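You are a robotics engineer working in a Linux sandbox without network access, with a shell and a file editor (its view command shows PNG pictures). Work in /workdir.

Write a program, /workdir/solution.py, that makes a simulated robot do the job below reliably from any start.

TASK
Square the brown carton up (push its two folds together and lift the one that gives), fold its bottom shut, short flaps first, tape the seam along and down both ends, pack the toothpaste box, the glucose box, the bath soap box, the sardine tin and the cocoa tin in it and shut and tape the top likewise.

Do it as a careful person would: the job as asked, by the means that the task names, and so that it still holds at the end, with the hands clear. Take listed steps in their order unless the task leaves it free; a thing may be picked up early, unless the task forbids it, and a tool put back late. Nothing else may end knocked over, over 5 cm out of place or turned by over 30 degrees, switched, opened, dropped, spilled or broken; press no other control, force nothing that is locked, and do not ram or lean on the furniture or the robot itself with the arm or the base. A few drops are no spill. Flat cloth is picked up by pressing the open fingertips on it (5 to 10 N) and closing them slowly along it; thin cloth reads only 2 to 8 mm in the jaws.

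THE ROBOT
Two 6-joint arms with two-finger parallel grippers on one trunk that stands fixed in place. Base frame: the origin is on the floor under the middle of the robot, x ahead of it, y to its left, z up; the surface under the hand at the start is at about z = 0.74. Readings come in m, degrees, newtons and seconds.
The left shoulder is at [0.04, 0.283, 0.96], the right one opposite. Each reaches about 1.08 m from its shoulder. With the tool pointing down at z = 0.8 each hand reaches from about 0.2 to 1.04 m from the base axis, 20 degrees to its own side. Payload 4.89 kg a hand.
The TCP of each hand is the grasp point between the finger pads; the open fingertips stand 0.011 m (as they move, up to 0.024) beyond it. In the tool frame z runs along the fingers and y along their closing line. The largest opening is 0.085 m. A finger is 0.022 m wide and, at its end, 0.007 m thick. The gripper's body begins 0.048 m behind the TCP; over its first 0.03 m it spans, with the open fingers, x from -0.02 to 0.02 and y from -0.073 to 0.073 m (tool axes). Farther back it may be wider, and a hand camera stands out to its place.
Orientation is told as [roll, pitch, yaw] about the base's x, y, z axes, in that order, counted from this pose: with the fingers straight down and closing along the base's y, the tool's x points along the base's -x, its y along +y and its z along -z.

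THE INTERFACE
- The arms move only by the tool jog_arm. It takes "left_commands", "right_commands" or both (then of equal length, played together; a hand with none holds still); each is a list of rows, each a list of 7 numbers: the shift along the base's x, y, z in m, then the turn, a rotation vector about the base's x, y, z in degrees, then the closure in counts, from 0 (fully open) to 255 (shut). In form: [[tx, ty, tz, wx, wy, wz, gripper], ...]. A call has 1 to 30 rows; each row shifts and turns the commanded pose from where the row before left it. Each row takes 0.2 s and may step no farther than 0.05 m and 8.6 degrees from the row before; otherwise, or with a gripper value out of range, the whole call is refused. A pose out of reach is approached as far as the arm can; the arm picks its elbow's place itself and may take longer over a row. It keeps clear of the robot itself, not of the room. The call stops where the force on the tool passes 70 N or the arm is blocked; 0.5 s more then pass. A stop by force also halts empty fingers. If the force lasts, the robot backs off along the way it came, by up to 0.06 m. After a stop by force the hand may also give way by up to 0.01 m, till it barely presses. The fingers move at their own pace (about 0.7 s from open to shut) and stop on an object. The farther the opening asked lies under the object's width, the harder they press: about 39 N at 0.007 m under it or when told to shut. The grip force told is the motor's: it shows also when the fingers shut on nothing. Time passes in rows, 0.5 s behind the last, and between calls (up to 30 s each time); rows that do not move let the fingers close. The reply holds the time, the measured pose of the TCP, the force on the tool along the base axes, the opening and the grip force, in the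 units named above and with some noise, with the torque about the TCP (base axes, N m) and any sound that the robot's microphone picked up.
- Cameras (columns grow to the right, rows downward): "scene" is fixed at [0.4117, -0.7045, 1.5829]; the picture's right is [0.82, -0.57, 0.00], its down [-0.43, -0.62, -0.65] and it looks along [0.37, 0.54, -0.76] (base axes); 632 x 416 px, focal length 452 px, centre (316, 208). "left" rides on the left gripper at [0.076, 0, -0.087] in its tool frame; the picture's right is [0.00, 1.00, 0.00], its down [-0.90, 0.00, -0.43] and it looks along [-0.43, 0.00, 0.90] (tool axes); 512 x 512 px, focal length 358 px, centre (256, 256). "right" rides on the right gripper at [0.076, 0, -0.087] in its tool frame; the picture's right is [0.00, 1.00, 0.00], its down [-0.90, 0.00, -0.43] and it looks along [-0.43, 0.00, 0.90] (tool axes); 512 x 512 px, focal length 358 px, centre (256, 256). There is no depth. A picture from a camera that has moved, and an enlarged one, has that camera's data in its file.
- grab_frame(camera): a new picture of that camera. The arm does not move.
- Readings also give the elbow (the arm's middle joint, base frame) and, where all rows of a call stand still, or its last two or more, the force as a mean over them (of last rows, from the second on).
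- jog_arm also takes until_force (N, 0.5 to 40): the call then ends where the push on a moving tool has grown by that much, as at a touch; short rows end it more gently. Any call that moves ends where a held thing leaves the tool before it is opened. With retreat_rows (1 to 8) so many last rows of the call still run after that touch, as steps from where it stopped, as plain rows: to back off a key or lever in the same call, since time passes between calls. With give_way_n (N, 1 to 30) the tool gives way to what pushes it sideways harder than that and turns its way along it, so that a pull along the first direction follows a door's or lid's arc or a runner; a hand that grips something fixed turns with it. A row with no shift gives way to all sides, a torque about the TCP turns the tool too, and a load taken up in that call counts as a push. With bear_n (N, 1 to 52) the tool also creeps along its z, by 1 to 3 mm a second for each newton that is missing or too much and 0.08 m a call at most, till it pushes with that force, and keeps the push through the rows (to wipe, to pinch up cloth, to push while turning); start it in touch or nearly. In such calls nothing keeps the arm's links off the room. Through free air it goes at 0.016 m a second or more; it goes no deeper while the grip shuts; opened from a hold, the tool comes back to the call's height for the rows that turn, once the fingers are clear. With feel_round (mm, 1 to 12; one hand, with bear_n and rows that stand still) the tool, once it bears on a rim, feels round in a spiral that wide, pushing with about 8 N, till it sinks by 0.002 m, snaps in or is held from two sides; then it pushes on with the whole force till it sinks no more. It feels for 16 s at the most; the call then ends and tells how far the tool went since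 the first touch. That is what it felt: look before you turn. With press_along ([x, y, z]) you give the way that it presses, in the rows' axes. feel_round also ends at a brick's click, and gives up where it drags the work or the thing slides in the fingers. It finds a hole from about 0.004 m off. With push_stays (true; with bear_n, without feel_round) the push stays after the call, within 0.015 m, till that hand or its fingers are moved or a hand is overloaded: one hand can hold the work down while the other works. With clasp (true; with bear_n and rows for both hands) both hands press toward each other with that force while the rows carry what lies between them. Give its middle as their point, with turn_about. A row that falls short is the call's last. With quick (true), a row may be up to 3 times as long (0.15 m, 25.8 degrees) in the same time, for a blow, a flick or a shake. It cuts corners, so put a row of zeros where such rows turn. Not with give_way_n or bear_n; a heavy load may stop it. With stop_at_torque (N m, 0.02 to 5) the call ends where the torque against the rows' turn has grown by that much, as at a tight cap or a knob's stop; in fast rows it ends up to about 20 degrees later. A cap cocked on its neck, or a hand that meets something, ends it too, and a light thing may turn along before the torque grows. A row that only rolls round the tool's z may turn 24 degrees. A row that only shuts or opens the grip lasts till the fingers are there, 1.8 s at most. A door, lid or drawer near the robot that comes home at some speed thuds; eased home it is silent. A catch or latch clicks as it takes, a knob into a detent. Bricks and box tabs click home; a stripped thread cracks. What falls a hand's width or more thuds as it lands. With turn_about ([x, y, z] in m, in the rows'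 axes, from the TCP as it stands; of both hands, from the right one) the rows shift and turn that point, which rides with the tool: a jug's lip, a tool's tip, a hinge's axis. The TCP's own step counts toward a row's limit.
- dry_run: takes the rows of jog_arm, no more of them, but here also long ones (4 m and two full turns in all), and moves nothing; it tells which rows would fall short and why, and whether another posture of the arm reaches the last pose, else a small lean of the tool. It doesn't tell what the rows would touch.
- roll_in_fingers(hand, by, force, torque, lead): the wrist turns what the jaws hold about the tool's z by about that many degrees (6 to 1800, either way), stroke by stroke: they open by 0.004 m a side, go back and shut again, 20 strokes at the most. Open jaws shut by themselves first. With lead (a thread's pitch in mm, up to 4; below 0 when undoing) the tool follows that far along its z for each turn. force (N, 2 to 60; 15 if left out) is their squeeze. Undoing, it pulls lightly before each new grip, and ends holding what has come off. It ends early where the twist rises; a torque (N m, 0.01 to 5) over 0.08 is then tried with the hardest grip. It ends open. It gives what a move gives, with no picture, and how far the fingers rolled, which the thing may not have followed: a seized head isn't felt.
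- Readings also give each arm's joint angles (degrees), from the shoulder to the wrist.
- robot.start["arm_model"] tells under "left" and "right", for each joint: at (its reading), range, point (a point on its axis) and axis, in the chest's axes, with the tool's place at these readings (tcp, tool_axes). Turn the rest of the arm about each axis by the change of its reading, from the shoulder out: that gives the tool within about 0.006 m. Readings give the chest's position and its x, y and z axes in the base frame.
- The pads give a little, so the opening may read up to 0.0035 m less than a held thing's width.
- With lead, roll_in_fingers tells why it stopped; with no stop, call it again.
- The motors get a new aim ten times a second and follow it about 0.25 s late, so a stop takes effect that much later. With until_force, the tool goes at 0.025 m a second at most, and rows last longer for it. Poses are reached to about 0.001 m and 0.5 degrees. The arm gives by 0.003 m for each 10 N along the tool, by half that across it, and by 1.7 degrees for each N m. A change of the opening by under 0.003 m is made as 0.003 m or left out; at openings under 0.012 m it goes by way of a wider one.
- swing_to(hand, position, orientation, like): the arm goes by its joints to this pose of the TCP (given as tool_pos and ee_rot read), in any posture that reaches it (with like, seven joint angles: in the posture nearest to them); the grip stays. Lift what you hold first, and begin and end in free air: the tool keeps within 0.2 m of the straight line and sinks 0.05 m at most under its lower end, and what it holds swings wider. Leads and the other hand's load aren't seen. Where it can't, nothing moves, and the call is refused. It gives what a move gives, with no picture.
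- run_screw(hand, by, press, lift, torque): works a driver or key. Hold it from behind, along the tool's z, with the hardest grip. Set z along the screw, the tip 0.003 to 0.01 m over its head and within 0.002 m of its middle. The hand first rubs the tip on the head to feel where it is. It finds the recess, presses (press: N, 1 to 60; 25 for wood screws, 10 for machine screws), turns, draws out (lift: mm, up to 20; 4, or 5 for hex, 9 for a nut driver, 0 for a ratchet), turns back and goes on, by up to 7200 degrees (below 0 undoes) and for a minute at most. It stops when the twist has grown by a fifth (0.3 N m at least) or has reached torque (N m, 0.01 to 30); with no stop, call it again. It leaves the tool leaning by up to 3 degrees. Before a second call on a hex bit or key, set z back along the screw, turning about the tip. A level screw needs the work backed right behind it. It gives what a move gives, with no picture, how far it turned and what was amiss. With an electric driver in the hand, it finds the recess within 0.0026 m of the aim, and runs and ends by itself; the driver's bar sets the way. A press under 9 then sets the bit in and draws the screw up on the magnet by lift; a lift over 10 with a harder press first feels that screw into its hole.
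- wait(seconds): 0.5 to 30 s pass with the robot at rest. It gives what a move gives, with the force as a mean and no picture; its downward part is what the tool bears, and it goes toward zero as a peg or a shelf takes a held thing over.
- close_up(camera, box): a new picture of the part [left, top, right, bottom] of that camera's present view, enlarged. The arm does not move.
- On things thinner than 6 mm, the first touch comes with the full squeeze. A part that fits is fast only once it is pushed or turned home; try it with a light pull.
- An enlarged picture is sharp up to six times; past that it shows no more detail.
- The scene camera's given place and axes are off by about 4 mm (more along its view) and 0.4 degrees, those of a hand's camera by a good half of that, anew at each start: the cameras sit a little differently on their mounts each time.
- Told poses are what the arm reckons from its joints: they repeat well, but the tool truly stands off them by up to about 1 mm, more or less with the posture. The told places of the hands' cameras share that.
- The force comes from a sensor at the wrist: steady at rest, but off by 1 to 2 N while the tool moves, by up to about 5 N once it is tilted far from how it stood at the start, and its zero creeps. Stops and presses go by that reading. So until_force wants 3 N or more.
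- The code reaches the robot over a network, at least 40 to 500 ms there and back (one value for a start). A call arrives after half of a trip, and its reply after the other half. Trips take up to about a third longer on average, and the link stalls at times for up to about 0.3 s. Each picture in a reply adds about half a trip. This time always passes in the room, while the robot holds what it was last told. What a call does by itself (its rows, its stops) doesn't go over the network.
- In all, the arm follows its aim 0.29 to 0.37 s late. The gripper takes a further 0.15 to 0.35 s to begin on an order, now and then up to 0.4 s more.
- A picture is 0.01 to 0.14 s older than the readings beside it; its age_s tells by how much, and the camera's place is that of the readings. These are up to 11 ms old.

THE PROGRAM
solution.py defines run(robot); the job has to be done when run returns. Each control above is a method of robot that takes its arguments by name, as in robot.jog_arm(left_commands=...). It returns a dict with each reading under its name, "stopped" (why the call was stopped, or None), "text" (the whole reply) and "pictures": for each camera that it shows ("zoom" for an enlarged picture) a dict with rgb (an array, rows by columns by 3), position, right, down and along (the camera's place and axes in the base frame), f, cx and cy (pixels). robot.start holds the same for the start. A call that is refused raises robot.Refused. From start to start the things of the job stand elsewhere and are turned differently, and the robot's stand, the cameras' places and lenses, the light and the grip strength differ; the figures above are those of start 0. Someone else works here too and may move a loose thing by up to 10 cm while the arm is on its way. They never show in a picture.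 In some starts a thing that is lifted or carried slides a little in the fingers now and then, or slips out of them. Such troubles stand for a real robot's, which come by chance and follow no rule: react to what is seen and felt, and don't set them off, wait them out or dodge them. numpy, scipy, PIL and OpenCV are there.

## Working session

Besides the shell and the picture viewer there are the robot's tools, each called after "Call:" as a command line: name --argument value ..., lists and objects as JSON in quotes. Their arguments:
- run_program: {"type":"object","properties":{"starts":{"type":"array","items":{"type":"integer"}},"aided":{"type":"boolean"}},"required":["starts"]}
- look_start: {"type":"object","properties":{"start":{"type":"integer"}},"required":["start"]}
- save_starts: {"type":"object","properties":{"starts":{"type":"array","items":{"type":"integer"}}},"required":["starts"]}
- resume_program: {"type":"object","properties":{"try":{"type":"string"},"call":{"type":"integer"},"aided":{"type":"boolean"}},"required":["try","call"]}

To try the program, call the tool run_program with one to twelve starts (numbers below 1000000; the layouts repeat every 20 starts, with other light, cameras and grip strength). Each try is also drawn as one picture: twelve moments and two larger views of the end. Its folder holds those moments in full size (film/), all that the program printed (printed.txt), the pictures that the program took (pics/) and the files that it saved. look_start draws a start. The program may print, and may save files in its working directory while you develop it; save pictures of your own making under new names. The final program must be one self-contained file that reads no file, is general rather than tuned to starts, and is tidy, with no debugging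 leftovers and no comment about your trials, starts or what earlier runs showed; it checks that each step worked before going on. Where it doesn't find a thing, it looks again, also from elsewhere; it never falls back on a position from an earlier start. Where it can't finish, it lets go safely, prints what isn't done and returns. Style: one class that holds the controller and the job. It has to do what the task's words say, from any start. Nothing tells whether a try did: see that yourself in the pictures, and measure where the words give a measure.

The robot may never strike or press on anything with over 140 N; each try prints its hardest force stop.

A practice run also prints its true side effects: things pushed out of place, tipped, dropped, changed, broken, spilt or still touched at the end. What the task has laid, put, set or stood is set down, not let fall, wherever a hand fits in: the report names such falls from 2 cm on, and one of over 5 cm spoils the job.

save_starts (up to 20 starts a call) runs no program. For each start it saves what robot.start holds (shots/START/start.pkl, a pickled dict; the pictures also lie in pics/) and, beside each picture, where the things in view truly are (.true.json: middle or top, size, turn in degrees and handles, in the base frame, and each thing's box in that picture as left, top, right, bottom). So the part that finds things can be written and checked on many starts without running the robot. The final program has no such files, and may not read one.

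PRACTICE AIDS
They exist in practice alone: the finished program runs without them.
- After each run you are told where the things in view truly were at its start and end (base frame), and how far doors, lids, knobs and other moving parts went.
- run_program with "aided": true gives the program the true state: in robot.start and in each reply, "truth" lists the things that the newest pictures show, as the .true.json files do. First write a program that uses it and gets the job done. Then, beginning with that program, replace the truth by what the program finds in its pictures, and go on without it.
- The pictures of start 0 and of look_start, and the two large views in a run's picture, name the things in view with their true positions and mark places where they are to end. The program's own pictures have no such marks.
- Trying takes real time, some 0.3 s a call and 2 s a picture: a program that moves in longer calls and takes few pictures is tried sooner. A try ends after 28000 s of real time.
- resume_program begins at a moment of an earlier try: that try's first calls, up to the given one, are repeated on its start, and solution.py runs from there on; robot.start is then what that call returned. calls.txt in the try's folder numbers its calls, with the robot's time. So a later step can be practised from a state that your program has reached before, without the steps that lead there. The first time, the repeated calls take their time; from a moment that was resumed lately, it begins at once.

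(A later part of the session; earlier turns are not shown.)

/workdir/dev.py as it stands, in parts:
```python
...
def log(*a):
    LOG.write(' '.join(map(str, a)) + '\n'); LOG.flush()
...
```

Call:
run_program --starts '[88,89,90,91,92,93,94,95,96,97,98,99]' --aided true

```text
start 88: the program ran to its end; ended at 736 s after 357 calls; force stops 0; side effects: none; picture: runs/042_start88/film.png
truly, at the start (base frame, m): brown carton middle [0.779, -0.161, 0.742], turned -77.0 degrees; toothpaste box middle [0.887, 0.098, 0.757], turned 68.0 degrees; brown carton inside top [0.735, -0.171, 0.828], turned -77.0 degrees; glucose box middle [0.657, 0.17, 0.76], turned -101.0 degrees; bath soap box middle [0.677, 0.035, 0.756], turned 152.0 degrees; sardine tin middle [0.781, 0.222, 0.753], turned 75.0 degrees; cocoa tin middle [0.792, 0.116, 0.762], turned -1.0 degrees; brown carton back bottom flap middle [0.725, -0.348, 0.752], turned to 0.0 degrees (shut 90.0, open 0.0); brown carton back wall middle [0.817, -0.327, 0.752], turned to 178.0 degrees (shut 90.0, open 0.0); brown carton front bottom flap middle [0.687, -0.182, 0.742], turned to 0.0 degrees (shut 90.0, open 0.0); red tape gun middle [0.729, -0.546, 0.769], turned 26.0 degrees; brown carton left bottom flap middle [0.683, -0.147, 0.749], turned to 0.0 degrees (shut 90.0, open 0.0); brown carton back top flap middle [0.908, -0.306, 0.752], turned to 0.0 degrees (shut 90.0, open 0.0); brown carton left wall middle [0.771, -0.127, 0.749], turned to 2.0 degrees (shut 90.0, open 0.0); brown carton front top flap middle [0.87, -0.14, 0.742], turned to 0.0 degrees (shut 90.0, open 0.0); brown carton left top flap middle [0.858, -0.107, 0.749], turned to 0.0 degrees (shut 90.0, open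 0.0)
truly, at the end (base frame, m): brown carton middle [0.721, -0.124, 0.792], turned -71.0 degrees; red tape gun middle [0.733, -0.545, 0.769], turned 27.0 degrees
truly, parts that move: brown carton back bottom flap turns from 90 (shut) to 0 (open) degrees: 0 at the start, 0 to 90.3 on the way, 90 at the end; brown carton back wall turns from 90 (shut) to 0 (open) degrees: 178 at the start, 45 to 178 on the way, 89.9 at the end; brown carton front bottom flap turns from 90 (shut) to 0 (open) degrees: 0 at the start, 0 to 90.3 on the way, 90 at the end; brown carton left bottom flap turns from 90 (shut) to 0 (open) degrees: 0 at the start, 0 to 95.6 on the way, 89.7 at the end; brown carton back top flap turns from 90 (shut) to 0 (open) degrees: 0 at the start, -0.2 to 90.3 on the way, 90.1 at the end; brown carton left wall turns from 90 (shut) to 0 (open) degrees: 2 at the start, 2 to 135 on the way, 90.1 at the end; brown carton front top flap turns from 90 (shut) to 0 (open) degrees: 0 at the start, -0.1 to 90.3 on the way, 90.2 at the end; brown carton left top flap turns from 90 (shut) to 0 (open) degrees: 0 at the start, 0 to 93.7 on the way, 89.9 at the end
The carton is packed and taped.

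start 89: the program ran to its end; ended at 637 s after 335 calls; force stops 0; side effects: none; picture: runs/042_start89/film.png
truly, at the start (base frame, m): brown carton middle [0.566, -0.118, 0.742], turned -81.0 degrees; toothpaste box middle [0.529, 0.235, 0.757], turned -52.0 degrees; brown carton inside top [0.522, -0.126, 0.828], turned -81.0 degrees; glucose box middle [0.731, 0.033, 0.76], turned 16.0 degrees; bath soap box middle [0.596, 0.069, 0.756], turned -11.0 degrees; sardine tin middle [0.865, 0.173, 0.753], turned -117.0 degrees; cocoa tin middle [0.727, 0.286, 0.762], turned -174.0 degrees; brown carton back wall middle [0.593, -0.286, 0.752], turned to 178.0 degrees (shut 90.0, open 0.0); brown carton back bottom flap middle [0.501, -0.301, 0.752], turned to 0.0 degrees (shut 90.0, open 0.0); brown carton right bottom flap middle [0.51, -0.335, 0.745], turned to -0.0 degrees (shut 90.0, open 0.0); brown carton right wall middle [0.599, -0.321, 0.745], turned to 2.0 degrees (shut 90.0, open 0.0); brown carton back top flap middle [0.686, -0.271, 0.752], turned to 0.0 degrees (shut 90.0, open 0.0); brown carton front bottom flap middle [0.473, -0.134, 0.742], turned to 0.0 degrees (shut 90.0, open 0.0); brown carton right top flap middle [0.688, -0.306, 0.745], turned to -0.0 degrees (shut 90.0, open 0.0); brown carton left bottom flap middle [0.471, -0.098, 0.749], turned to 0.0 degrees (shut 90.0, open 0.0); brown carton left wall middle [0.56, -0.084, 0.749], turned to 2.0 degrees (shut 90.0, open 0.0)
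truly, at the end (base frame, m): brown carton middle [0.673, -0.172, 0.792], turned -72.0 degrees; red tape gun middle [0.694, -0.53, 0.769], turned 22.0 degrees
truly, parts that move: brown carton back wall turns from 90 (shut) to 0 (open) degrees: 178 at the start, 45 to 178 on the way, 90.4 at the end; brown carton back bottom flap turns from 90 (shut) to 0 (open) degrees: 0 at the start, -0.2 to 90.3 on the way, 90 at the end; brown carton right bottom flap turns from 90 (shut) to 0 (open) degrees: -0 at the start, -0 to 93.8 on the way, 89.7 at the end; brown carton right wall turns from 90 (shut) to 0 (open) degrees: 2 at the start, 2 to 135 on the way, 89.6 at the end; brown carton back top flap turns from 90 (shut) to 0 (open) degrees: 0 at the start, -0.4 to 90.3 on the way, 90.1 at the end; brown carton front bottom flap turns from 90 (shut) to 0 (open) degrees: 0 at the start, 0 to 90.3 on the way, 90 at the end; brown carton right top flap turns from 90 (shut) to 0 (open) degrees: -0 at the start, -0 to 92 on the way, 89.9 at the end; brown carton left bottom flap turns from 90 (shut) to 0 (open) degrees: 0 at the start, 0 to 94.2 on the way, 89.7 at the end
The carton is packed and taped.

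start 90: the program ran to its end; ended at 757 s after 372 calls; force stops 0; side effects: none; picture: runs/042_start90/film.png
truly, at the start (base frame, m): brown carton middle [0.542, -0.159, 0.742], turned -94.0 degrees; toothpaste box middle [0.647, 0.103, 0.757], turned -85.0 degrees; brown carton inside top [0.497, -0.156, 0.828], turned -94.0 degrees; glucose box middle [0.499, 0.227, 0.76], turned 82.0 degrees; bath soap box middle [0.505, 0.051, 0.756], turned 88.0 degrees; sardine tin middle [0.74, 0.091, 0.753], turned 102.0 degrees; cocoa tin middle [0.426, 0.048, 0.762], turned -108.0 degrees; brown carton back wall middle [0.531, -0.329, 0.752], turned to 178.0 degrees (shut 90.0, open 0.0); brown carton back top flap middle [0.625, -0.335, 0.752], turned to 0.0 degrees (shut 90.0, open 0.0); brown carton back bottom flap middle [0.437, -0.323, 0.752], turned to 0.0 degrees (shut 90.0, open 0.0); brown carton front top flap middle [0.635, -0.165, 0.742], turned to 0.0 degrees (shut 90.0, open 0.0); brown carton front bottom flap middle [0.448, -0.153, 0.742], turned to 0.0 degrees (shut 90.0, open 0.0); brown carton left wall middle [0.544, -0.124, 0.749], turned to 2.0 degrees (shut 90.0, open 0.0); brown carton left top flap middle [0.634, -0.13, 0.749], turned to 0.0 degrees (shut 90.0, open 0.0); brown carton left bottom flap middle [0.454, -0.118, 0.749], turned to 0.0 degrees (shut 90.0, open 0.0); red tape gun middle [0.621, -0.588, 0.769], turned 25.0 degrees
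truly, at the end (base frame, m): brown carton middle [0.657, -0.182, 0.792], turned -70.0 degrees; red tape gun middle [0.619, -0.582, 0.769], turned 26.0 degrees; brown carton right wall middle [0.616, -0.326, 0.792], turned to 89.7 degrees (shut 90.0, open 0.0)
truly, parts that move: brown carton back wall turns from 90 (shut) to 0 (open) degrees: 178 at the start, 45 to 178 on the way, 90.3 at the end; brown carton back top flap turns from 90 (shut) to 0 (open) degrees: 0 at the start, 0 to 90.3 on the way, 90.1 at the end; brown carton back bottom flap turns from 90 (shut) to 0 (open) degrees: 0 at the start, 0 to 90.3 on the way, 90 at the end; brown carton front top flap turns from 90 (shut) to 0 (open) degrees: 0 at the start, 0 to 90.3 on the way, 90.2 at the end; brown carton front bottom flap turns from 90 (shut) to 0 (open) degrees: 0 at the start, 0 to 90.3 on the way, 90 at the end; brown carton left wall turns from 90 (shut) to 0 (open) degrees: 2 at the start, 2 to 135 on the way, 89.7 at the end; brown carton left top flap turns from 90 (shut) to 0 (open) degrees: 0 at the start, 0 to 93.1 on the way, 89.9 at the end; brown carton left bottom flap turns from 90 (shut) to 0 (open) degrees: 0 at the start, 0 to 94.2 on the way, 89.7 at the end
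Mishap: stopped in row 25 (right hand): the held thing left the tool; the commanded pose is now the measured one
Mishap: the glucose box is not properly in the fingers
The carton is packed and taped.

start 91: the program ran to its end; ended at 702 s after 334 calls; force stops 0; side effects: none; picture: runs/042_start91/film.png
truly, at the start (base frame, m): brown carton middle [0.71, -0.165, 0.742], turned -90.0 degrees; toothpaste box middle [0.853, 0.16, 0.757], turned 56.0 degrees; brown carton inside top [0.665, -0.165, 0.828], turned -90.0 degrees; glucose box middle [0.783, 0.013, 0.76], turned 159.0 degrees; bath soap box middle [0.719, 0.203, 0.756], turned 50.0 degrees; sardine tin middle [0.577, 0.168, 0.753], turned -64.0 degrees; cocoa tin middle [0.614, 0.013, 0.762], turned -102.0 degrees; brown carton back bottom flap middle [0.616, -0.335, 0.752], turned to 0.0 degrees (shut 90.0, open 0.0); brown carton right bottom flap middle [0.62, -0.37, 0.745], turned to -0.0 degrees (shut 90.0, open 0.0); brown carton back wall middle [0.71, -0.335, 0.752], turned to 178.0 degrees (shut 90.0, open 0.0); brown carton right wall middle [0.71, -0.371, 0.745], turned to 2.0 degrees (shut 90.0, open 0.0); brown carton back top flap middle [0.804, -0.335, 0.752], turned to 0.0 degrees (shut 90.0, open 0.0); brown carton front bottom flap middle [0.616, -0.165, 0.742], turned to 0.0 degrees (shut 90.0, open 0.0); brown carton left bottom flap middle [0.62, -0.13, 0.749], turned to 0.0 degrees (shut 90.0, open 0.0); brown carton left wall middle [0.71, -0.13, 0.749], turned to 2.0 degrees (shut 90.0, open 0.0); brown carton front top flap middle [0.804, -0.165, 0.742], turned to 0.0 degrees (shut 90.0, open 0.0)
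truly, at the end (base frame, m): brown carton middle [0.723, -0.123, 0.792], turned -72.0 degrees; red tape gun middle [0.726, -0.597, 0.769], turned 11.0 degrees
truly, parts that move: brown carton back bottom flap turns from 90 (shut) to 0 (open) degrees: 0 at the start, -0.6 to 90.3 on the way, 90 at the end; brown carton right bottom flap turns from 90 (shut) to 0 (open) degrees: -0 at the start, -0 to 92.2 on the way, 89.7 at the end; brown carton back wall turns from 90 (shut) to 0 (open) degrees: 178 at the start, 45 to 178 on the way, 90.3 at the end; brown carton right wall turns from 90 (shut) to 0 (open) degrees: 2 at the start, 2 to 135 on the way, 89.7 at the end; brown carton back top flap turns from 90 (shut) to 0 (open) degrees: 0 at the start, -0.7 to 90.3 on the way, 90.1 at the end; brown carton front bottom flap turns from 90 (shut) to 0 (open) degrees: 0 at the start, 0 to 90.3 on the way, 90 at the end; brown carton left bottom flap turns from 90 (shut) to 0 (open) degrees: 0 at the start, 0 to 93.9 on the way, 89.7 at the end; brown carton left wall turns from 90 (shut) to 0 (open) degrees: 2 at the start, 2 to 135 on the way, 89.7 at the end
The carton is packed and taped.

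start 92: the program ran to its end; ended at 649 s after 341 calls; force stops 0; side effects: none; picture: runs/042_start92/film.png
truly, at the start (base frame, m): brown carton middle [0.594, -0.177, 0.742], turned -81.0 degrees; toothpaste box middle [0.828, 0.147, 0.757], turned -158.0 degrees; brown carton inside top [0.55, -0.184, 0.828], turned -81.0 degrees; glucose box middle [0.759, 0.035, 0.76], turned 94.0 degrees; bath soap box middle [0.634, 0.037, 0.756], turned 17.0 degrees; sardine tin middle [0.7, 0.229, 0.753], turned -88.0 degrees; cocoa tin middle [0.533, 0.123, 0.762], turned -16.0 degrees; brown carton back wall middle [0.621, -0.345, 0.752], turned to 178.0 degrees (shut 90.0, open 0.0); brown carton back bottom flap middle [0.528, -0.36, 0.752], turned to 0.0 degrees (shut 90.0, open 0.0); brown carton front bottom flap middle [0.501, -0.192, 0.742], turned to 0.0 degrees (shut 90.0, open 0.0); brown carton left wall middle [0.589, -0.142, 0.749], turned to 2.0 degrees (shut 90.0, open 0.0); brown carton left bottom flap middle [0.5, -0.156, 0.749], turned to 0.0 degrees (shut 90.0, open 0.0); brown carton back top flap middle [0.713, -0.33, 0.752], turned to 0.0 degrees (shut 90.0, open 0.0); brown carton front top flap middle [0.687, -0.162, 0.742], turned to 0.0 degrees (shut 90.0, open 0.0); brown carton left top flap middle [0.678, -0.128, 0.749], turned to 0.0 degrees (shut 90.0, open 0.0); red tape gun middle [0.707, -0.544, 0.769], turned 6.0 degrees
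truly, at the end (base frame, m): brown carton middle [0.678, -0.182, 0.792], turned -71.0 degrees; red tape gun middle [0.711, -0.542, 0.769], turned 7.0 degrees; brown carton right top flap middle [0.623, -0.286, 0.839], turned to 89.9 degrees (shut 90.0, open 0.0)
truly, parts that move: brown carton back wall turns from 90 (shut) to 0 (open) degrees: 178 at the start, 45 to 178 on the way, 90.2 at the end; brown carton back bottom flap turns from 90 (shut) to 0 (open) degrees: 0 at the start, -0.3 to 90.3 on the way, 90 at the end; brown carton front bottom flap turns from 90 (shut) to 0 (open) degrees: 0 at the start, 0 to 90.3 on the way, 90 at the end; brown carton left wall turns from 90 (shut) to 0 (open) degrees: 2 at the start, 2 to 135 on the way, 89.8 at the end; brown carton left bottom flap turns from 90 (shut) to 0 (open) degrees: 0 at the start, 0 to 94.1 on the way, 89.7 at the end; brown carton back top flap turns from 90 (shut) to 0 (open) degrees: 0 at the start, -0.1 to 90.3 on the way, 90.1 at the end; brown carton front top flap turns from 90 (shut) to 0 (open) degrees: 0 at the start, -0.5 to 90.3 on the way, 90.2 at the end; brown carton left top flap turns from 90 (shut) to 0 (open) degrees: 0 at the start, 0 to 92.8 on the way, 89.9 at the end
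The carton is packed and taped.

start 93: the program ran to its end; ended at 654 s after 343 calls; force stops 0; side effects: none; picture: runs/042_start93/film.png
truly, at the start (base frame, m): brown carton middle [0.637, -0.11, 0.742], turned -113.0 degrees; toothpaste box middle [0.553, 0.226, 0.757], turned 7.0 degrees; brown carton inside top [0.596, -0.093, 0.828], turned -113.0 degrees; glucose box middle [0.702, 0.121, 0.76], turned -7.0 degrees; bath soap box middle [0.562, 0.132, 0.756], turned -106.0 degrees; sardine tin middle [0.653, 0.352, 0.753], turned 105.0 degrees; cocoa tin middle [0.476, 0.029, 0.762], turned 4.0 degrees; brown carton back bottom flap middle [0.483, -0.229, 0.752], turned to 0.0 degrees (shut 90.0, open 0.0); brown carton back wall middle [0.569, -0.266, 0.752], turned to 178.0 degrees (shut 90.0, open 0.0); brown carton front bottom flap middle [0.55, -0.073, 0.742], turned to 0.0 degrees (shut 90.0, open 0.0); brown carton left bottom flap middle [0.568, -0.042, 0.749], turned to 0.0 degrees (shut 90.0, open 0.0); brown carton left wall middle [0.65, -0.078, 0.749], turned to 2.0 degrees (shut 90.0, open 0.0); brown carton back top flap middle [0.655, -0.304, 0.752], turned to 0.0 degrees (shut 90.0, open 0.0); brown carton front top flap middle [0.723, -0.148, 0.742], turned to 0.0 degrees (shut 90.0, open 0.0); brown carton left top flap middle [0.733, -0.114, 0.749], turned to 0.0 degrees (shut 90.0, open 0.0)
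truly, at the end (base frame, m): brown carton middle [0.658, -0.182, 0.792], turned -70.0 degrees; red tape gun middle [0.609, -0.502, 0.769], turned 0.0 degrees; brown carton right wall middle [0.617, -0.326, 0.792], turned to 89.7 degrees (shut 90.0, open 0.0)
truly, parts that move: brown carton back bottom flap turns from 90 (shut) to 0 (open) degrees: 0 at the start, 0 to 90.3 on the way, 90 at the end; brown carton back wall turns from 90 (shut) to 0 (open) degrees: 178 at the start, 45 to 178 on the way, 90.3 at the end; brown carton front bottom flap turns from 90 (shut) to 0 (open) degrees: 0 at the start, 0 to 90.3 on the way, 90 at the end; brown carton left bottom flap turns from 90 (shut) to 0 (open) degrees: 0 at the start, 0 to 93.5 on the way, 89.7 at the end; brown carton left wall turns from 90 (shut) to 0 (open) degrees: 2 at the start, 2 to 135 on the way, 89.7 at the end; brown carton back top flap turns from 90 (shut) to 0 (open) degrees: 0 at the start, 0 to 90.3 on the way, 90.1 at the end; brown carton front top flap turns from 90 (shut) to 0 (open) degrees: 0 at the start, -0.1 to 90.3 on the way, 90.2 at the end; brown carton left top flap turns from 90 (shut) to 0 (open) degrees: 0 at the start, 0 to 93.6 on the way, 89.9 at the end
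Mishap: the hand met something at the toothpaste box
The carton is packed and taped.

start 94: the program ran to its end; ended at 677 s after 335 calls; force stops 0; side effects: none; picture: runs/042_start94/film.png
truly, at the start (base frame, m): brown carton middle [0.584, -0.165, 0.742], turned -103.0 degrees; toothpaste box middle [0.846, 0.114, 0.757], turned -51.0 degrees; brown carton inside top [0.54, -0.155, 0.828], turned -103.0 degrees; glucose box middle [0.664, 0.054, 0.76], turned -87.0 degrees; bath soap box middle [0.566, 0.109, 0.756], turned 87.0 degrees; sardine tin middle [0.654, 0.213, 0.753], turned -69.0 degrees; cocoa tin middle [0.446, 0.07, 0.762], turned 60.0 degrees; brown carton left wall middle [0.591, -0.131, 0.749], turned to 2.0 degrees (shut 90.0, open 0.0); brown carton back wall middle [0.547, -0.331, 0.752], turned to 178.0 degrees (shut 90.0, open 0.0); brown carton front top flap middle [0.675, -0.185, 0.742], turned to 0.0 degrees (shut 90.0, open 0.0); brown carton front bottom flap middle [0.492, -0.144, 0.742], turned to 0.0 degrees (shut 90.0, open 0.0); brown carton left top flap middle [0.679, -0.15, 0.749], turned to 0.0 degrees (shut 90.0, open 0.0); brown carton left bottom flap middle [0.504, -0.111, 0.749], turned to 0.0 degrees (shut 90.0, open 0.0); brown carton back top flap middle [0.638, -0.351, 0.752], turned to 0.0 degrees (shut 90.0, open 0.0); brown carton back bottom flap middle [0.455, -0.31, 0.752], turned to 0.0 degrees (shut 90.0, open 0.0); carton leaflet middle [0.921, -0.243, 0.873], turned -81.0 degrees
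truly, at the end (base frame, m): brown carton middle [0.64, -0.203, 0.792], turned -70.0 degrees; brown carton right top flap middle [0.585, -0.306, 0.839], turned to 89.9 degrees (shut 90.0, open 0.0); brown carton right wall middle [0.599, -0.347, 0.792], turned to 89.7 degrees (shut 90.0, open 0.0); red tape gun middle [0.744, -0.629, 0.769], turned 34.0 degrees; brown carton back top flap middle [0.517, -0.247, 0.843], turned to 90.1 degrees (shut 90.0, open 0.0)
truly, parts that move: brown carton left wall turns from 90 (shut) to 0 (open) degrees: 2 at the start, 2 to 135 on the way, 89.7 at the end; brown carton back wall turns from 90 (shut) to 0 (open) degrees: 178 at the start, 45 to 178 on the way, 90.3 at the end; brown carton front top flap turns from 90 (shut) to 0 (open) degrees: 0 at the start, 0 to 90.3 on the way, 90.2 at the end; brown carton front bottom flap turns from 90 (shut) to 0 (open) degrees: 0 at the start, 0 to 90.3 on the way, 90 at the end; brown carton left top flap turns from 90 (shut) to 0 (open) degrees: 0 at the start, 0 to 91.8 on the way, 89.9 at the end; brown carton left bottom flap turns from 90 (shut) to 0 (open) degrees: 0 at the start, 0 to 93.2 on the way, 89.7 at the end; brown carton back top flap turns from 90 (shut) to 0 (open) degrees: 0 at the start, -0.2 to 90.3 on the way, 90.1 at the end; brown carton back bottom flap turns from 90 (shut) to 0 (open) degrees: 0 at the start, 0 to 90.3 on the way, 90 at the end
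Mishap: the cocoa tin is not properly in the fingers
The carton is packed and taped.

start 95: the program ran to its end; ended at 753 s after 409 calls; force stops 0; side effects: none; picture: runs/042_start95/film.png
truly, at the start (base frame, m): brown carton middle [0.677, -0.285, 0.742], turned -107.0 degrees; toothpaste box middle [0.88, -0.057, 0.757], turned -133.0 degrees; brown carton inside top [0.634, -0.272, 0.828], turned -107.0 degrees; glucose box middle [0.714, -0.01, 0.76], turned 178.0 degrees; bath soap box middle [0.68, 0.129, 0.756], turned 145.0 degrees; sardine tin middle [0.529, 0.026, 0.753], turned -101.0 degrees; cocoa tin middle [0.504, -0.086, 0.762], turned 95.0 degrees; brown carton back bottom flap middle [0.538, -0.421, 0.752], turned to 0.0 degrees (shut 90.0, open 0.0); brown carton back wall middle [0.628, -0.448, 0.752], turned to 178.0 degrees (shut 90.0, open 0.0); brown carton front bottom flap middle [0.587, -0.258, 0.742], turned to 0.0 degrees (shut 90.0, open 0.0); brown carton left bottom flap middle [0.601, -0.225, 0.749], turned to 0.0 degrees (shut 90.0, open 0.0); brown carton back top flap middle [0.718, -0.475, 0.752], turned to 0.0 degrees (shut 90.0, open 0.0); brown carton left wall middle [0.687, -0.251, 0.749], turned to 2.0 degrees (shut 90.0, open 0.0); brown carton front top flap middle [0.766, -0.312, 0.742], turned to 0.0 degrees (shut 90.0, open 0.0); brown carton left top flap middle [0.773, -0.277, 0.749], turned to 0.0 degrees (shut 90.0, open 0.0); red tape gun middle [0.674, -0.701, 0.769], turned 10.0 degrees
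truly, at the end (base frame, m): brown carton middle [0.679, -0.167, 0.792], turned -71.0 degrees; bath soap box middle [0.629, -0.203, 0.796], turned -160.0 degrees; cocoa tin middle [0.631, -0.277, 0.769], turned 99.0 degrees; red tape gun middle [0.695, -0.73, 0.769], turned 6.0 degrees; brown carton left wall middle [0.557, -0.081, 0.792], turned to 89.7 degrees (shut 90.0, open 0.0); brown carton left top flap middle [0.571, -0.121, 0.839], turned to 89.9 degrees (shut 90.0, open 0.0)
truly, parts that move: brown carton back bottom flap turns from 90 (shut) to 0 (open) degrees: 0 at the start, -0.5 to 90.3 on the way, 90 at the end; brown carton back wall turns from 90 (shut) to 0 (open) degrees: 178 at the start, 45 to 178 on the way, 90.3 at the end; brown carton front bottom flap turns from 90 (shut) to 0 (open) degrees: 0 at the start, 0 to 90.3 on the way, 90 at the end; brown carton left bottom flap turns from 90 (shut) to 0 (open) degrees: 0 at the start, 0 to 95.1 on the way, 89.7 at the end; brown carton back top flap turns from 90 (shut) to 0 (open) degrees: 0 at the start, 0 to 90.3 on the way, 90.1 at the end; brown carton left wall turns from 90 (shut) to 0 (open) degrees: 2 at the start, 2 to 135 on the way, 89.7 at the end; brown carton front top flap turns from 90 (shut) to 0 (open) degrees: 0 at the start, -0.9 to 90.3 on the way, 90.2 at the end; brown carton left top flap turns from 90 (shut) to 0 (open) degrees: 0 at the start, 0 to 92.8 on the way, 89.9 at the end
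Mishap: stopped in row 8 (right hand): the held thing left the tool; the commanded pose is now the measured one
Mishap: stopped in row 28 (right hand): the held thing left the tool; the commanded pose is now the measured one
Mishap: a pose is out of reach
Giving up: a pose is out of reach. Not done: shut and tape the top, put the tape gun back.

start 96: the program ran to its end; ended at 671 s after 334 calls; force stops 0; side effects: none; picture: runs/042_start96/film.png
truly, at the start (base frame, m): brown carton middle [0.514, -0.087, 0.742], turned -90.0 degrees; toothpaste box middle [0.758, 0.179, 0.757], turned 50.0 degrees; brown carton inside top [0.47, -0.087, 0.828], turned -90.0 degrees; glucose box middle [0.612, 0.161, 0.76], turned 138.0 degrees; bath soap box middle [0.483, 0.36, 0.756], turned 28.0 degrees; sardine tin middle [0.62, 0.312, 0.753], turned -60.0 degrees; cocoa tin middle [0.497, 0.132, 0.762], turned -100.0 degrees; brown carton front top flap middle [0.608, -0.086, 0.742], turned to 0.0 degrees (shut 90.0, open 0.0); brown carton left top flap middle [0.604, -0.051, 0.749], turned to 0.0 degrees (shut 90.0, open 0.0); brown carton back top flap middle [0.609, -0.256, 0.752], turned to 0.0 degrees (shut 90.0, open 0.0); brown carton left wall middle [0.514, -0.052, 0.749], turned to 2.0 degrees (shut 90.0, open 0.0); brown carton back wall middle [0.515, -0.257, 0.752], turned to 178.0 degrees (shut 90.0, open 0.0); brown carton left bottom flap middle [0.424, -0.053, 0.749], turned to 0.0 degrees (shut 90.0, open 0.0); brown carton front bottom flap middle [0.42, -0.088, 0.742], turned to 0.0 degrees (shut 90.0, open 0.0); carton leaflet middle [0.945, -0.128, 0.873], turned -94.0 degrees; brown carton back bottom flap middle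 [0.421, -0.258, 0.752], turned to 0.0 degrees (shut 90.0, open 0.0)
truly, at the end (base frame, m): brown carton middle [0.656, -0.181, 0.792], turned -70.0 degrees; red tape gun middle [0.619, -0.513, 0.769], turned -1.0 degrees; brown carton right wall middle [0.618, -0.326, 0.792], turned to 89.7 degrees (shut 90.0, open 0.0)
truly, parts that move: brown carton front top flap turns from 90 (shut) to 0 (open) degrees: 0 at the start, -0.1 to 90.3 on the way, 90.2 at the end; brown carton left top flap turns from 90 (shut) to 0 (open) degrees: 0 at the start, 0 to 92.5 on the way, 89.9 at the end; brown carton back top flap turns from 90 (shut) to 0 (open) degrees: 0 at the start, 0 to 90.3 on the way, 90.1 at the end; brown carton left wall turns from 90 (shut) to 0 (open) degrees: 2 at the start, 2 to 135 on the way, 89.7 at the end; brown carton back wall turns from 90 (shut) to 0 (open) degrees: 178 at the start, 45 to 178 on the way, 90.3 at the end; brown carton left bottom flap turns from 90 (shut) to 0 (open) degrees: 0 at the start, 0 to 93.4 on the way, 89.7 at the end; brown carton front bottom flap turns from 90 (shut) to 0 (open) degrees: 0 at the start, -0.3 to 90.3 on the way, 90 at the end; brown carton back bottom flap turns from 90 (shut) to 0 (open) degrees: 0 at the start, 0 to 90.3 on the way, 90 at the end
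Mishap: stopped in row 8 (right hand): the held thing left the tool; the commanded pose is now the measured one
The carton is packed and taped.

start 97: the program ran to its end; ended at 877 s after 381 calls; force stops 0; side effects: none; picture: runs/042_start97/film.png
truly, at the start (base frame, m): brown carton middle [0.584, -0.087, 0.742], turned -91.0 degrees; toothpaste box middle [0.756, 0.055, 0.757], turned -70.0 degrees; brown carton inside top [0.539, -0.086, 0.828], turned -91.0 degrees; glucose box middle [0.579, 0.28, 0.76], turned -14.0 degrees; bath soap box middle [0.445, 0.214, 0.756], turned -70.0 degrees; sardine tin middle [0.61, 0.103, 0.753], turned 35.0 degrees; cocoa tin middle [0.456, 0.091, 0.762], turned -26.0 degrees; brown carton back top flap middle [0.675, -0.259, 0.752], turned to 0.0 degrees (shut 90.0, open 0.0); brown carton right top flap middle [0.67, -0.294, 0.745], turned to -0.0 degrees (shut 90.0, open 0.0); brown carton back wall middle [0.581, -0.257, 0.752], turned to 178.0 degrees (shut 90.0, open 0.0); brown carton right wall middle [0.581, -0.292, 0.745], turned to 2.0 degrees (shut 90.0, open 0.0); brown carton front top flap middle [0.678, -0.089, 0.742], turned to 0.0 degrees (shut 90.0, open 0.0); carton leaflet middle [0.944, -0.168, 0.873], turned -88.0 degrees; brown carton left top flap middle [0.674, -0.054, 0.749], turned to 0.0 degrees (shut 90.0, open 0.0); brown carton back bottom flap middle [0.487, -0.255, 0.752], turned to 0.0 degrees (shut 90.0, open 0.0); brown carton left wall middle [0.585, -0.052, 0.749], turned to 2.0 degrees (shut 90.0, open 0.0)
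truly, at the end (base frame, m): brown carton middle [0.649, -0.158, 0.792], turned -71.0 degrees; bath soap box middle [0.593, -0.198, 0.796], turned -162.0 degrees; sardine tin middle [0.572, -0.136, 0.8], turned 19.0 degrees; cocoa tin middle [0.597, -0.265, 0.769], turned -22.0 degrees
truly, parts that move: brown carton back top flap turns from 90 (shut) to 0 (open) degrees: 0 at the start, 0 to 90.3 on the way, 51.8 at the end; brown carton right top flap turns from 90 (shut) to 0 (open) degrees: -0 at the start, -0 to 91.8 on the way, 87.4 at the end; brown carton back wall turns from 90 (shut) to 0 (open) degrees: 178 at the start, 45 to 178 on the way, 90 at the end; brown carton right wall turns from 90 (shut) to 0 (open) degrees: 2 at the start, 2 to 135 on the way, 90 at the end; brown carton front top flap turns from 90 (shut) to 0 (open) degrees: 0 at the start, -1.2 to 90.3 on the way, 51.8 at the end; brown carton left top flap turns from 90 (shut) to 0 (open) degrees: 0 at the start, 0 to 91.8 on the way, 87.5 at the end; brown carton back bottom flap turns from 90 (shut) to 0 (open) degrees: 0 at the start, -0.5 to 90.3 on the way, 90 at the end; brown carton left wall turns from 90 (shut) to 0 (open) degrees: 2 at the start, 2 to 135 on the way, 90 at the end
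Mishap: stopped in row 5 (right hand): the held thing left the tool; the commanded pose is now the measured one
Mishap: a pose is out of reach
Mishap: a pose is out of reach
Mishap: a pose is out of reach
Mishap: a pose is out of reach
Mishap: a pose is out of reach
Mishap: the tape gun does not stay in the fingers
Mishap: a pose is out of reach
Mishap: a pose is out of reach
Mishap: a pose is out of reach
Mishap: a pose is out of reach
Mishap: a pose is out of reach
Mishap: the tape gun does not stay in the fingers
Mishap: a pose is out of reach
Mishap: a pose is out of reach
Mishap: a pose is out of reach
Mishap: a pose is out of reach
Mishap: a pose is out of reach
Mishap: the tape gun does not stay in the fingers
Mishap: a pose is out of reach
Giving up: the top shows no tape along its seam and down both ends. Not done: shut and tape the top, put the tape gun back.

start 98: the program ran to its end; ended at 374 s after 217 calls; force stops 0; side effects: none; picture: runs/042_start98/film.png
truly, at the start (base frame, m): brown carton middle [0.788, -0.21, 0.742], turned -102.0 degrees; toothpaste box middle [0.902, 0.034, 0.757], turned -9.0 degrees; brown carton inside top [0.744, -0.201, 0.828], turned -102.0 degrees; glucose box middle [0.73, -0.035, 0.76], turned -177.0 degrees; bath soap box middle [0.734, 0.127, 0.756], turned -163.0 degrees; sardine tin middle [0.582, 0.089, 0.753], turned -92.0 degrees; cocoa tin middle [0.613, -0.067, 0.762], turned 124.0 degrees; brown carton back bottom flap middle [0.66, -0.356, 0.752], turned to 0.0 degrees (shut 90.0, open 0.0); brown carton right bottom flap middle [0.656, -0.391, 0.745], turned to -0.0 degrees (shut 90.0, open 0.0); brown carton front bottom flap middle [0.696, -0.19, 0.742], turned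 to 0.0 degrees (shut 90.0, open 0.0); brown carton back wall middle [0.752, -0.376, 0.752], turned to 178.0 degrees (shut 90.0, open 0.0); brown carton left bottom flap middle [0.707, -0.157, 0.749], turned to 0.0 degrees (shut 90.0, open 0.0); brown carton left wall middle [0.795, -0.176, 0.749], turned to 2.0 degrees (shut 90.0, open 0.0); brown carton back top flap middle [0.843, -0.396, 0.752], turned to 0.0 degrees (shut 90.0, open 0.0)
truly, at the end (base frame, m): brown carton middle [0.508, -0.202, 0.876], turned -74.0 degrees; toothpaste box middle [0.902, 0.034, 0.757], turned -9.0 degrees; brown carton inside top [0.591, -0.178, 0.921], turned -74.0 degrees; glucose box middle [0.86, 0.18, 0.76], turned -175.0 degrees; bath soap box middle [0.734, 0.127, 0.756], turned -163.0 degrees; sardine tin middle [0.582, 0.089, 0.753], turned -92.0 degrees; cocoa tin middle [0.62, 0.2, 0.762], turned 115.0 degrees; red tape gun middle [0.717, -0.711, 0.769], turned 0.0 degrees; brown carton left wall middle [0.557, -0.06, 0.876], turned to 90.2 degrees (shut 90.0, open 0.0); brown carton left bottom flap middle [0.569, -0.102, 0.923], turned to 89.9 degrees (shut 90.0, open 0.0)
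truly, parts that move: brown carton back bottom flap turns from 90 (shut) to 0 (open) degrees: 0 at the start, -0.1 to 90.3 on the way, 90.2 at the end; brown carton right bottom flap turns from 90 (shut) to 0 (open) degrees: -0 at the start, -0 to 93.8 on the way, 89.9 at the end; brown carton front bottom flap turns from 90 (shut) to 0 (open) degrees: 0 at the start, -0.1 to 90.3 on the way, 90.2 at the end; brown carton back wall turns from 90 (shut) to 0 (open) degrees: 178 at the start, 45 to 178 on the way, 89.8 at the end; brown carton left bottom flap turns from 90 (shut) to 0 (open) degrees: 0 at the start, 0 to 94.9 on the way, 89.9 at the end; brown carton left wall turns from 90 (shut) to 0 (open) degrees: 2 at the start, 2 to 135 on the way, 90.2 at the end; brown carton back top flap turns from 90 (shut) to 0 (open) degrees: 0 at the start, 0 to 1.6 on the way, 1.6 at the end; brown carton left top flap turns from 90 (shut) to 0 (open) degrees: 0 at the start, 0 to 0 on the way, 0 at the end
Mishap: stopped in row 9 (left hand): the held thing left the tool; the commanded pose is now the measured one
Mishap: stopped in row 21 (right hand): the held thing left the tool; the commanded pose is now the measured one
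Mishap: a pose is out of reach
Giving up: the tape gun is lost. Not done: shut and tape the bottom, stand it upright, pack the goods, shut and tape the top, put the tape gun back.

start 99: the program ran to its end; ended at 614 s after 322 calls; force stops 0; side effects: none; picture: runs/042_start99/film.png
truly, at the start (base frame, m): brown carton middle [0.627, -0.155, 0.742], turned -101.0 degrees; toothpaste box middle [0.745, 0.253, 0.757], turned -29.0 degrees; brown carton inside top [0.583, -0.146, 0.828], turned -101.0 degrees; glucose box middle [0.713, 0.083, 0.76], turned -165.0 degrees; bath soap box middle [0.502, 0.135, 0.756], turned -65.0 degrees; sardine tin middle [0.589, 0.147, 0.753], turned -92.0 degrees; cocoa tin middle [0.436, 0.028, 0.762], turned -102.0 degrees; brown carton back top flap middle [0.687, -0.339, 0.752], turned to 0.0 degrees (shut 90.0, open 0.0); red tape gun middle [0.672, -0.572, 0.769], turned 20.0 degrees; brown carton back wall middle [0.595, -0.322, 0.752], turned to 178.0 degrees (shut 90.0, open 0.0); brown carton back bottom flap middle [0.503, -0.304, 0.752], turned to 0.0 degrees (shut 90.0, open 0.0); brown carton front top flap middle [0.719, -0.172, 0.742], turned to 0.0 degrees (shut 90.0, open 0.0); brown carton left top flap middle [0.722, -0.137, 0.749], turned to 0.0 degrees (shut 90.0, open 0.0); brown carton left wall middle [0.634, -0.12, 0.749], turned to 2.0 degrees (shut 90.0, open 0.0); carton leaflet middle [0.898, -0.114, 0.873], turned -91.0 degrees; brown carton front bottom flap middle [0.535, -0.137, 0.742], turned to 0.0 degrees (shut 90.0, open 0.0)
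truly, at the end (base frame, m): brown carton middle [0.656, -0.182, 0.792], turned -70.0 degrees; red tape gun middle [0.673, -0.57, 0.769], turned 20.0 degrees; brown carton right wall middle [0.616, -0.326, 0.792], turned to 89.7 degrees (shut 90.0, open 0.0)
truly, parts that move: brown carton back top flap turns from 90 (shut) to 0 (open) degrees: 0 at the start, -0.1 to 90.3 on the way, 90.1 at the end; brown carton back wall turns from 90 (shut) to 0 (open) degrees: 178 at the start, 45 to 178 on the way, 90.3 at the end; brown carton back bottom flap turns from 90 (shut) to 0 (open) degrees: 0 at the start, 0 to 90.3 on the way, 90 at the end; brown carton front top flap turns from 90 (shut) to 0 (open) degrees: 0 at the start, 0 to 90.3 on the way, 90.2 at the end; brown carton left top flap turns from 90 (shut) to 0 (open) degrees: 0 at the start, 0 to 93.7 on the way, 89.9 at the end; brown carton left wall turns from 90 (shut) to 0 (open) degrees: 2 at the start, 2 to 135 on the way, 89.7 at the end; brown carton front bottom flap turns from 90 (shut) to 0 (open) degrees: 0 at the start, 0 to 90.3 on the way, 90 at the end; brown carton left bottom flap turns from 90 (shut) to 0 (open) degrees: 0 at the start, 0 to 93.9 on the way, 89.7 at the end
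The carton is packed and taped.
```

```bash
cd /workdir; for s in 95 97 98; do echo "=== $s"; n=$(grep -n "right hand): the held" runs/042_start$s/log.txt | head -1 | cut -d: -f1); grep -n "" runs/042_start$s/log.txt | sed -n "$((n-3)),$((n+32))p" | grep -v "press:" | cut -d: -f2- | sed -E 's/ L\([^)]*\) F\([^)]*\) w[0-9]+//; s/ F\([^)]*\)//; s/ [a-z]{2,3}=-?[0-9]+//g; s/ C\(.*$//; s/right hand out of reach, approached as far as the arm can//; s/\(1 is at the shoulder\)//' | cut -c1-170; done
```

```text
=== 95
310 [594] grip_gun:892 R(641,-720,781) w60 
311 [596] grip_gun:894 R(640,-720,781) w22 M0.27 g45 
   hub [ 1.5  2.6 -1.3] sag 0.0
313 [599] take_gun:952 R(701,-708,904) w0 STOP row 8 (right hand): the held thing left the tool; the commanded  
   MISHAP RuntimeError('stopped in row 8 (right hand): the held thing left the tool; the commanded pose is now the measured one')
314 [601] let_go:1350 R(701,-708,904) w0 
315 [602] let_go:1363 R(701,-708,904) w11 
316 [604] let_go:1364 R(708,-706,1039) w11 
317 [609] look_over:532 R(451,-451,1240) w85 
   thing tape gun [ 0.7047 -0.729  10.3505]  q0.99 (1,-7,-1) on
319 [616] approach_gun:879 R(667,-751,900) w61 
   thing tape gun [ 0.705  -0.7225 11.8597]  q0.99 (1,-1,1) on
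321 [617] take_gun:943 R(668,-745,821) w61 
322 [620] grip_gun:892 R(667,-746,780) w61 
323 [621] grip_gun:894 R(667,-746,781) w22 M0.32 g44 
   hub [ 1.2  2.5 -1.3] sag 0.0
325 [625] take_gun:952 R(727,-733,903) w22 M0.30 g45 
   hub [0.5 2.6 0.1] sag 0.0
327 [632] ready_gun:971 R(687,-595,979) w22 M0.49 g45 
328 [634] ready_gun:971 R(702,-510,873) w22 M0.32 g45 
   hub [-0.6  4.3 -2.8] sag -1.1
333 [638] tape_seam:1038 R(695,-493,873) w22 M0.45 g45 
341 [646] roll:1010 R(692,-481,886) w22 M0.63 g45 ## heard: snap, rip
342 [647] roll:1010 R(691,-481,899) w22 M0.72 g45 ## heard: rip
343 [648] roll:1010 R(691,-481,912) w22 M0.71 g45 
344 [650] roll:1010 R(691,-480,925) w22 M0.83 g45 ## heard: rip
=== 97
140 [283] tape_seam:1065 R(481,14,1044) w22 M0.18 g25 
141 [286] tape_seam:1068 
142 [293] return_gun:988 R(678,-600,978) w22 M0.27 g24 
143 [295] return_gun:988 R(678,-600,978) w0 STOP row 5 (right hand): the held thing left the tool; the commanded  ## heard: thud
   MISHAP RuntimeError('stopped in row 5 (right hand): the held thing left the tool; the commanded pose is now the measured one')
144 [296] let_go:1350 R(678,-600,978) w0 
145 [298] let_go:1363 R(678,-600,978) w11 
146 [300] let_go:1364 R(659,-619,1030) w11 
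147 [305] look_over:532 R(450,-450,1241) w85 
   thing tape gun [  0.9127  -0.4833 109.0256] P1 q0.77 (-1,7,0) on
149 [310] look_over:532 R(679,-450,1199) w85 
   thing tape gun [  0.9133  -0.4845 108.1367] P1 q0.74 (-1,6,-1) on
151 [314] look_over:532 R(541,-450,1140) w85 
   thing tape gun [  0.9134  -0.4841 108.5892] P1 q0.77 (-1,6,-0) on
153 [318] look_over:532 R(750,-450,1119) w85 
   thing tape gun [  0.9121  -0.4839 108.58  ] P1 q0.69 (-2,6,-0) on
155 [324] approach_gun:879 R(887,-507,981) w60 ## : row 15 (row 15: joint 3 at its end ; short by 0.024 m and 0.0 degrees)
   MISHAP RuntimeError('a pose is out of reach')
156 [326] let_go:1350 R(887,-507,981) w60 
157 [327] let_go:1363 R(887,-507,981) w73 
158 [330] let_go:1364 R(857,-514,1037) w73 
159 [336] find_carton:613 R(662,-412,1120) w85 
   carton bottom shut [ 0.5863 -0.2114 20.9594] q0.98 (2,-1,-0)
   tape [0.56 0.57 0.58 0.61 0.65 0.68 0.7  0.73 0.76 0.72 0.67 0.68] [0.69 0.71 0.71 0.69] [0.55 0.54 0.54 0.53]
162 [341] tip_over:751 R(643,-366,878) w85 
163 [342] tip_over:753 R(636,-351,879) w85 
164 [344] tip_over:755 R(633,-342,879) w85 
165 [345] tip_over:755 R(633,-342,880) w85 
166 [350] tip_over:763 R(626,-340,840) w86 
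167 [353] tip_over:766 R(626,-340,829) w85 STOP row 6 (left hand): the force on the tool changed by as much as w 
168 [354] tip_over:767 R(630,-351,829) w85 
169 [356] tip_over:768 R(643,-392,904) w85 
170 [359] find_carton:613 R(650,-416,1037) w85 
   carton lying taped [ 0.5787 -0.2114 20.1233] q0.99 (2,-1,0)
173 [364] tip_over:751 R(633,-367,831) w85 
174 [365] tip_over:753 R(627,-350,832) w85 
=== 98
187 [314] tape_seam:1061 R(505,6,1028) w22 M0.86 g43 ## heard: snap
188 [316] tape_seam:1065 R(498,26,1043) w22 M0.23 g43 
189 [319] tape_seam:1068 R(499,26,1043) w22 M0.22 g43 
190 [324] return_gun:988 R(674,-540,1036) w0 STOP row 21 (right hand): the held thing left the tool; the commanded 
   MISHAP RuntimeError('stopped in row 21 (right hand): the held thing left the tool; the commanded pose is now the measured one')
191 [325] let_go:1350 R(674,-540,1036) w0 
192 [326] let_go:1363 R(674,-540,1036) w11 
193 [328] let_go:1364 R(642,-563,1048) w11 
194 [331] look_over:532 R(450,-450,1241) w85 
   thing tape gun [  0.6959  -0.6026 102.5737] P3 q0.82 (2,-3,2) on
196 [334] look_over:532 R(681,-449,1198) w85 
   thing tape gun [  0.6958  -0.6011 101.4735] P3 q0.84 (2,-1,0) on
198 [337] look_over:532 R(540,-451,1140) w85 
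   thing tape gun [  0.6957  -0.6024 102.4327] P3 q0.81 (2,-2,1) on
200 [340] look_over:532 R(750,-449,1119) w85 
   thing tape gun [  0.6956  -0.6004 101.5112] P3 q0.88 (2,-0,1) on
202 [344] approach_gun:879 R(718,-639,1021) w61 
   thing tape gun [  0.6962  -0.6006 101.775 ] P3 q0.88 (2,-1,1) on
204 [346] tip_gun:909 R(685,-548,989) w85 
205 [353] grip_gun:892 R(686,-549,838) w85 
206 [355] grip_gun:894 R(686,-549,839) w54 
207 [361] tip_gun:911 R(765,-673,832) w54 
208 [362] tip_gun:912 R(765,-673,833) w85 
209 [364] tip_gun:913 R(776,-719,881) w85 
210 [366] look_over:532 R(775,-718,891) w85 ## : row 1 (row 1: joint 3 at its end ; short by 0.03 m and 0.0 degrees)
   MISHAP RuntimeError('a pose is out of reach')
211 [367] let_go:1350 R(775,-718,891) w85 
212 [368] let_go:1363 R(775,-718,891) w85 
213 [369] let_go:1364 R(772,-723,898) w85 ## : row 1 (row 1: joint 3 at its end ; short by 0.009 m and 0.0 degrees)
   MISHAP RuntimeError('the tape gun is lost')
214 [370] let_go:1350 R(772,-723,898) w85 
215 [372] let_go:1363 R(772,-723,898) w85 
216 [373] let_go:1364 R(768,-726,906) w85 ## : row 1 (row 1: joint 3 at its end ; short by 0.009 m and 0.0 degrees)
217 [374] park:516 R(758,-719,959) w85 ## : row 2 (row 2: joint 3 at its end ; short by 0.034 m and 0.0 degrees)
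```

```bash
cd /workdir && cat > lg2.sh <<'E'
#!/bin/bash
# lg2.sh RUN START from to : short log of the right hand, by call number
awk -v a=$3 -v b=$4 '/^[0-9]/{n=$1} n>=a&&n<=b' runs/$1_start$2/log.txt | grep -v "press:" | sed -E 's/ L\([^)]*\) F\([^)]*\) w[0-9]+//; s/ F\([^)]*\)//; s/ [a-z]{2,3}=-?[0-9]+//g; s/ C\(.*$//; s/right hand out of reach, approached as far as the arm can//; s/\(1 is at the shoulder\)//' | cut -c1-${W:-150}
E
chmod +x lg2.sh; ./lg2.sh 042 95 385 410; grep -h "thing tape gun" runs/042_start9[578]/log.txt | awk '{print $4,$5,$6,$7,$8}' | uniq | head -0; for s in 95 97 98; do grep -m1 "thing tape gun" runs/042_start$s/log.txt; done; python3 - <<'E'
import cv2,glob
ims=[cv2.imread(f'/workdir/runs/042_start{s}/film.png')[600:1000,0:640] for s in (95,97,98)]
import numpy as np
cv2.imwrite('/workdir/tmp/m.png',np.vstack([np.hstack(ims[:2]),np.hstack([ims[2],cv2.imread('/workdir/runs/042_start97/film.png')[600:1000,640:1280]])]))
E
```

```text
385 [707] let_go:1364 R(661,-610,1022) w11 
386 [711] look_over:532 R(449,-450,1240) w85 
   thing tape gun [  0.741   -0.5718 111.3184] P3 q0.78 (-0,-6,1) on
388 [714] look_over:532 R(681,-450,1198) w85 
   thing tape gun [  0.743   -0.5692 109.5962] P3 q0.83 (2,-3,-0) on
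390 [717] look_over:532 R(540,-449,1141) w85 
   thing tape gun [  0.7152  -0.5266 -52.8189] P2 q0.61 (-26,39,-163) on
392 [720] look_over:532 R(750,-450,1119) w85 
   thing tape gun [  0.7421  -0.5689 109.7257] P3 q0.84 (1,-3,-0) on
394 [724] approach_gun:879 R(769,-604,1021) w60 
   thing tape gun [  0.7409  -0.5673 110.0054] P3 q0.89 (-0,-1,0) on
396 [727] tip_gun:909 R(723,-518,989) w85 
397 [734] grip_gun:892 R(722,-517,839) w85 
398 [736] grip_gun:894 R(723,-517,840) w54 
399 [741] tip_gun:911 R(751,-699,833) w54 
400 [742] tip_gun:912 R(750,-699,833) w85 
401 [744] tip_gun:913 R(761,-741,877) w85 ## : row 5 (row 5: joint 3 at its end ; short by 0.008 m and 0.0 degrees)
402 [745] look_over:532 R(748,-733,948) w85 ## : row 2 (row 2: joint 3 at its end ; short by 0.011 m and 0.0 degrees)
   MISHAP RuntimeError('a pose is out of reach')
403 [746] let_go:1350 R(748,-733,948) w85 
404 [747] let_go:1363 R(748,-733,948) w85 
405 [748] let_go:1364 R(745,-736,954) w85 ## : row 1 (row 1: joint 3 at its end ; short by 0.01 m and 0.0 degrees)
   MISHAP RuntimeError('a pose is out of reach')
406 [749] let_go:1350 R(745,-736,954) w85 
407 [751] let_go:1363 R(745,-736,954) w85 
408 [752] let_go:1364 R(742,-740,961) w85 ## : row 1 (row 1: joint 3 at its end ; short by 0.01 m and 0.0 degrees)
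409 [753] park:516 R(738,-738,980) w85 ## : row 1 (row 1: joint 3 at its end ; short by 0.02 m and 0.0 degrees)
   thing tape gun [ 0.6744 -0.7062  9.9015]  q0.97 (0,-5,-0) on
   thing tape gun [ 0.5931 -0.553   4.5002]  q0.93 (1,-2,1) on
   thing tape gun [ 0.6939 -0.6708  0.2831]  q0.99 ? on
```

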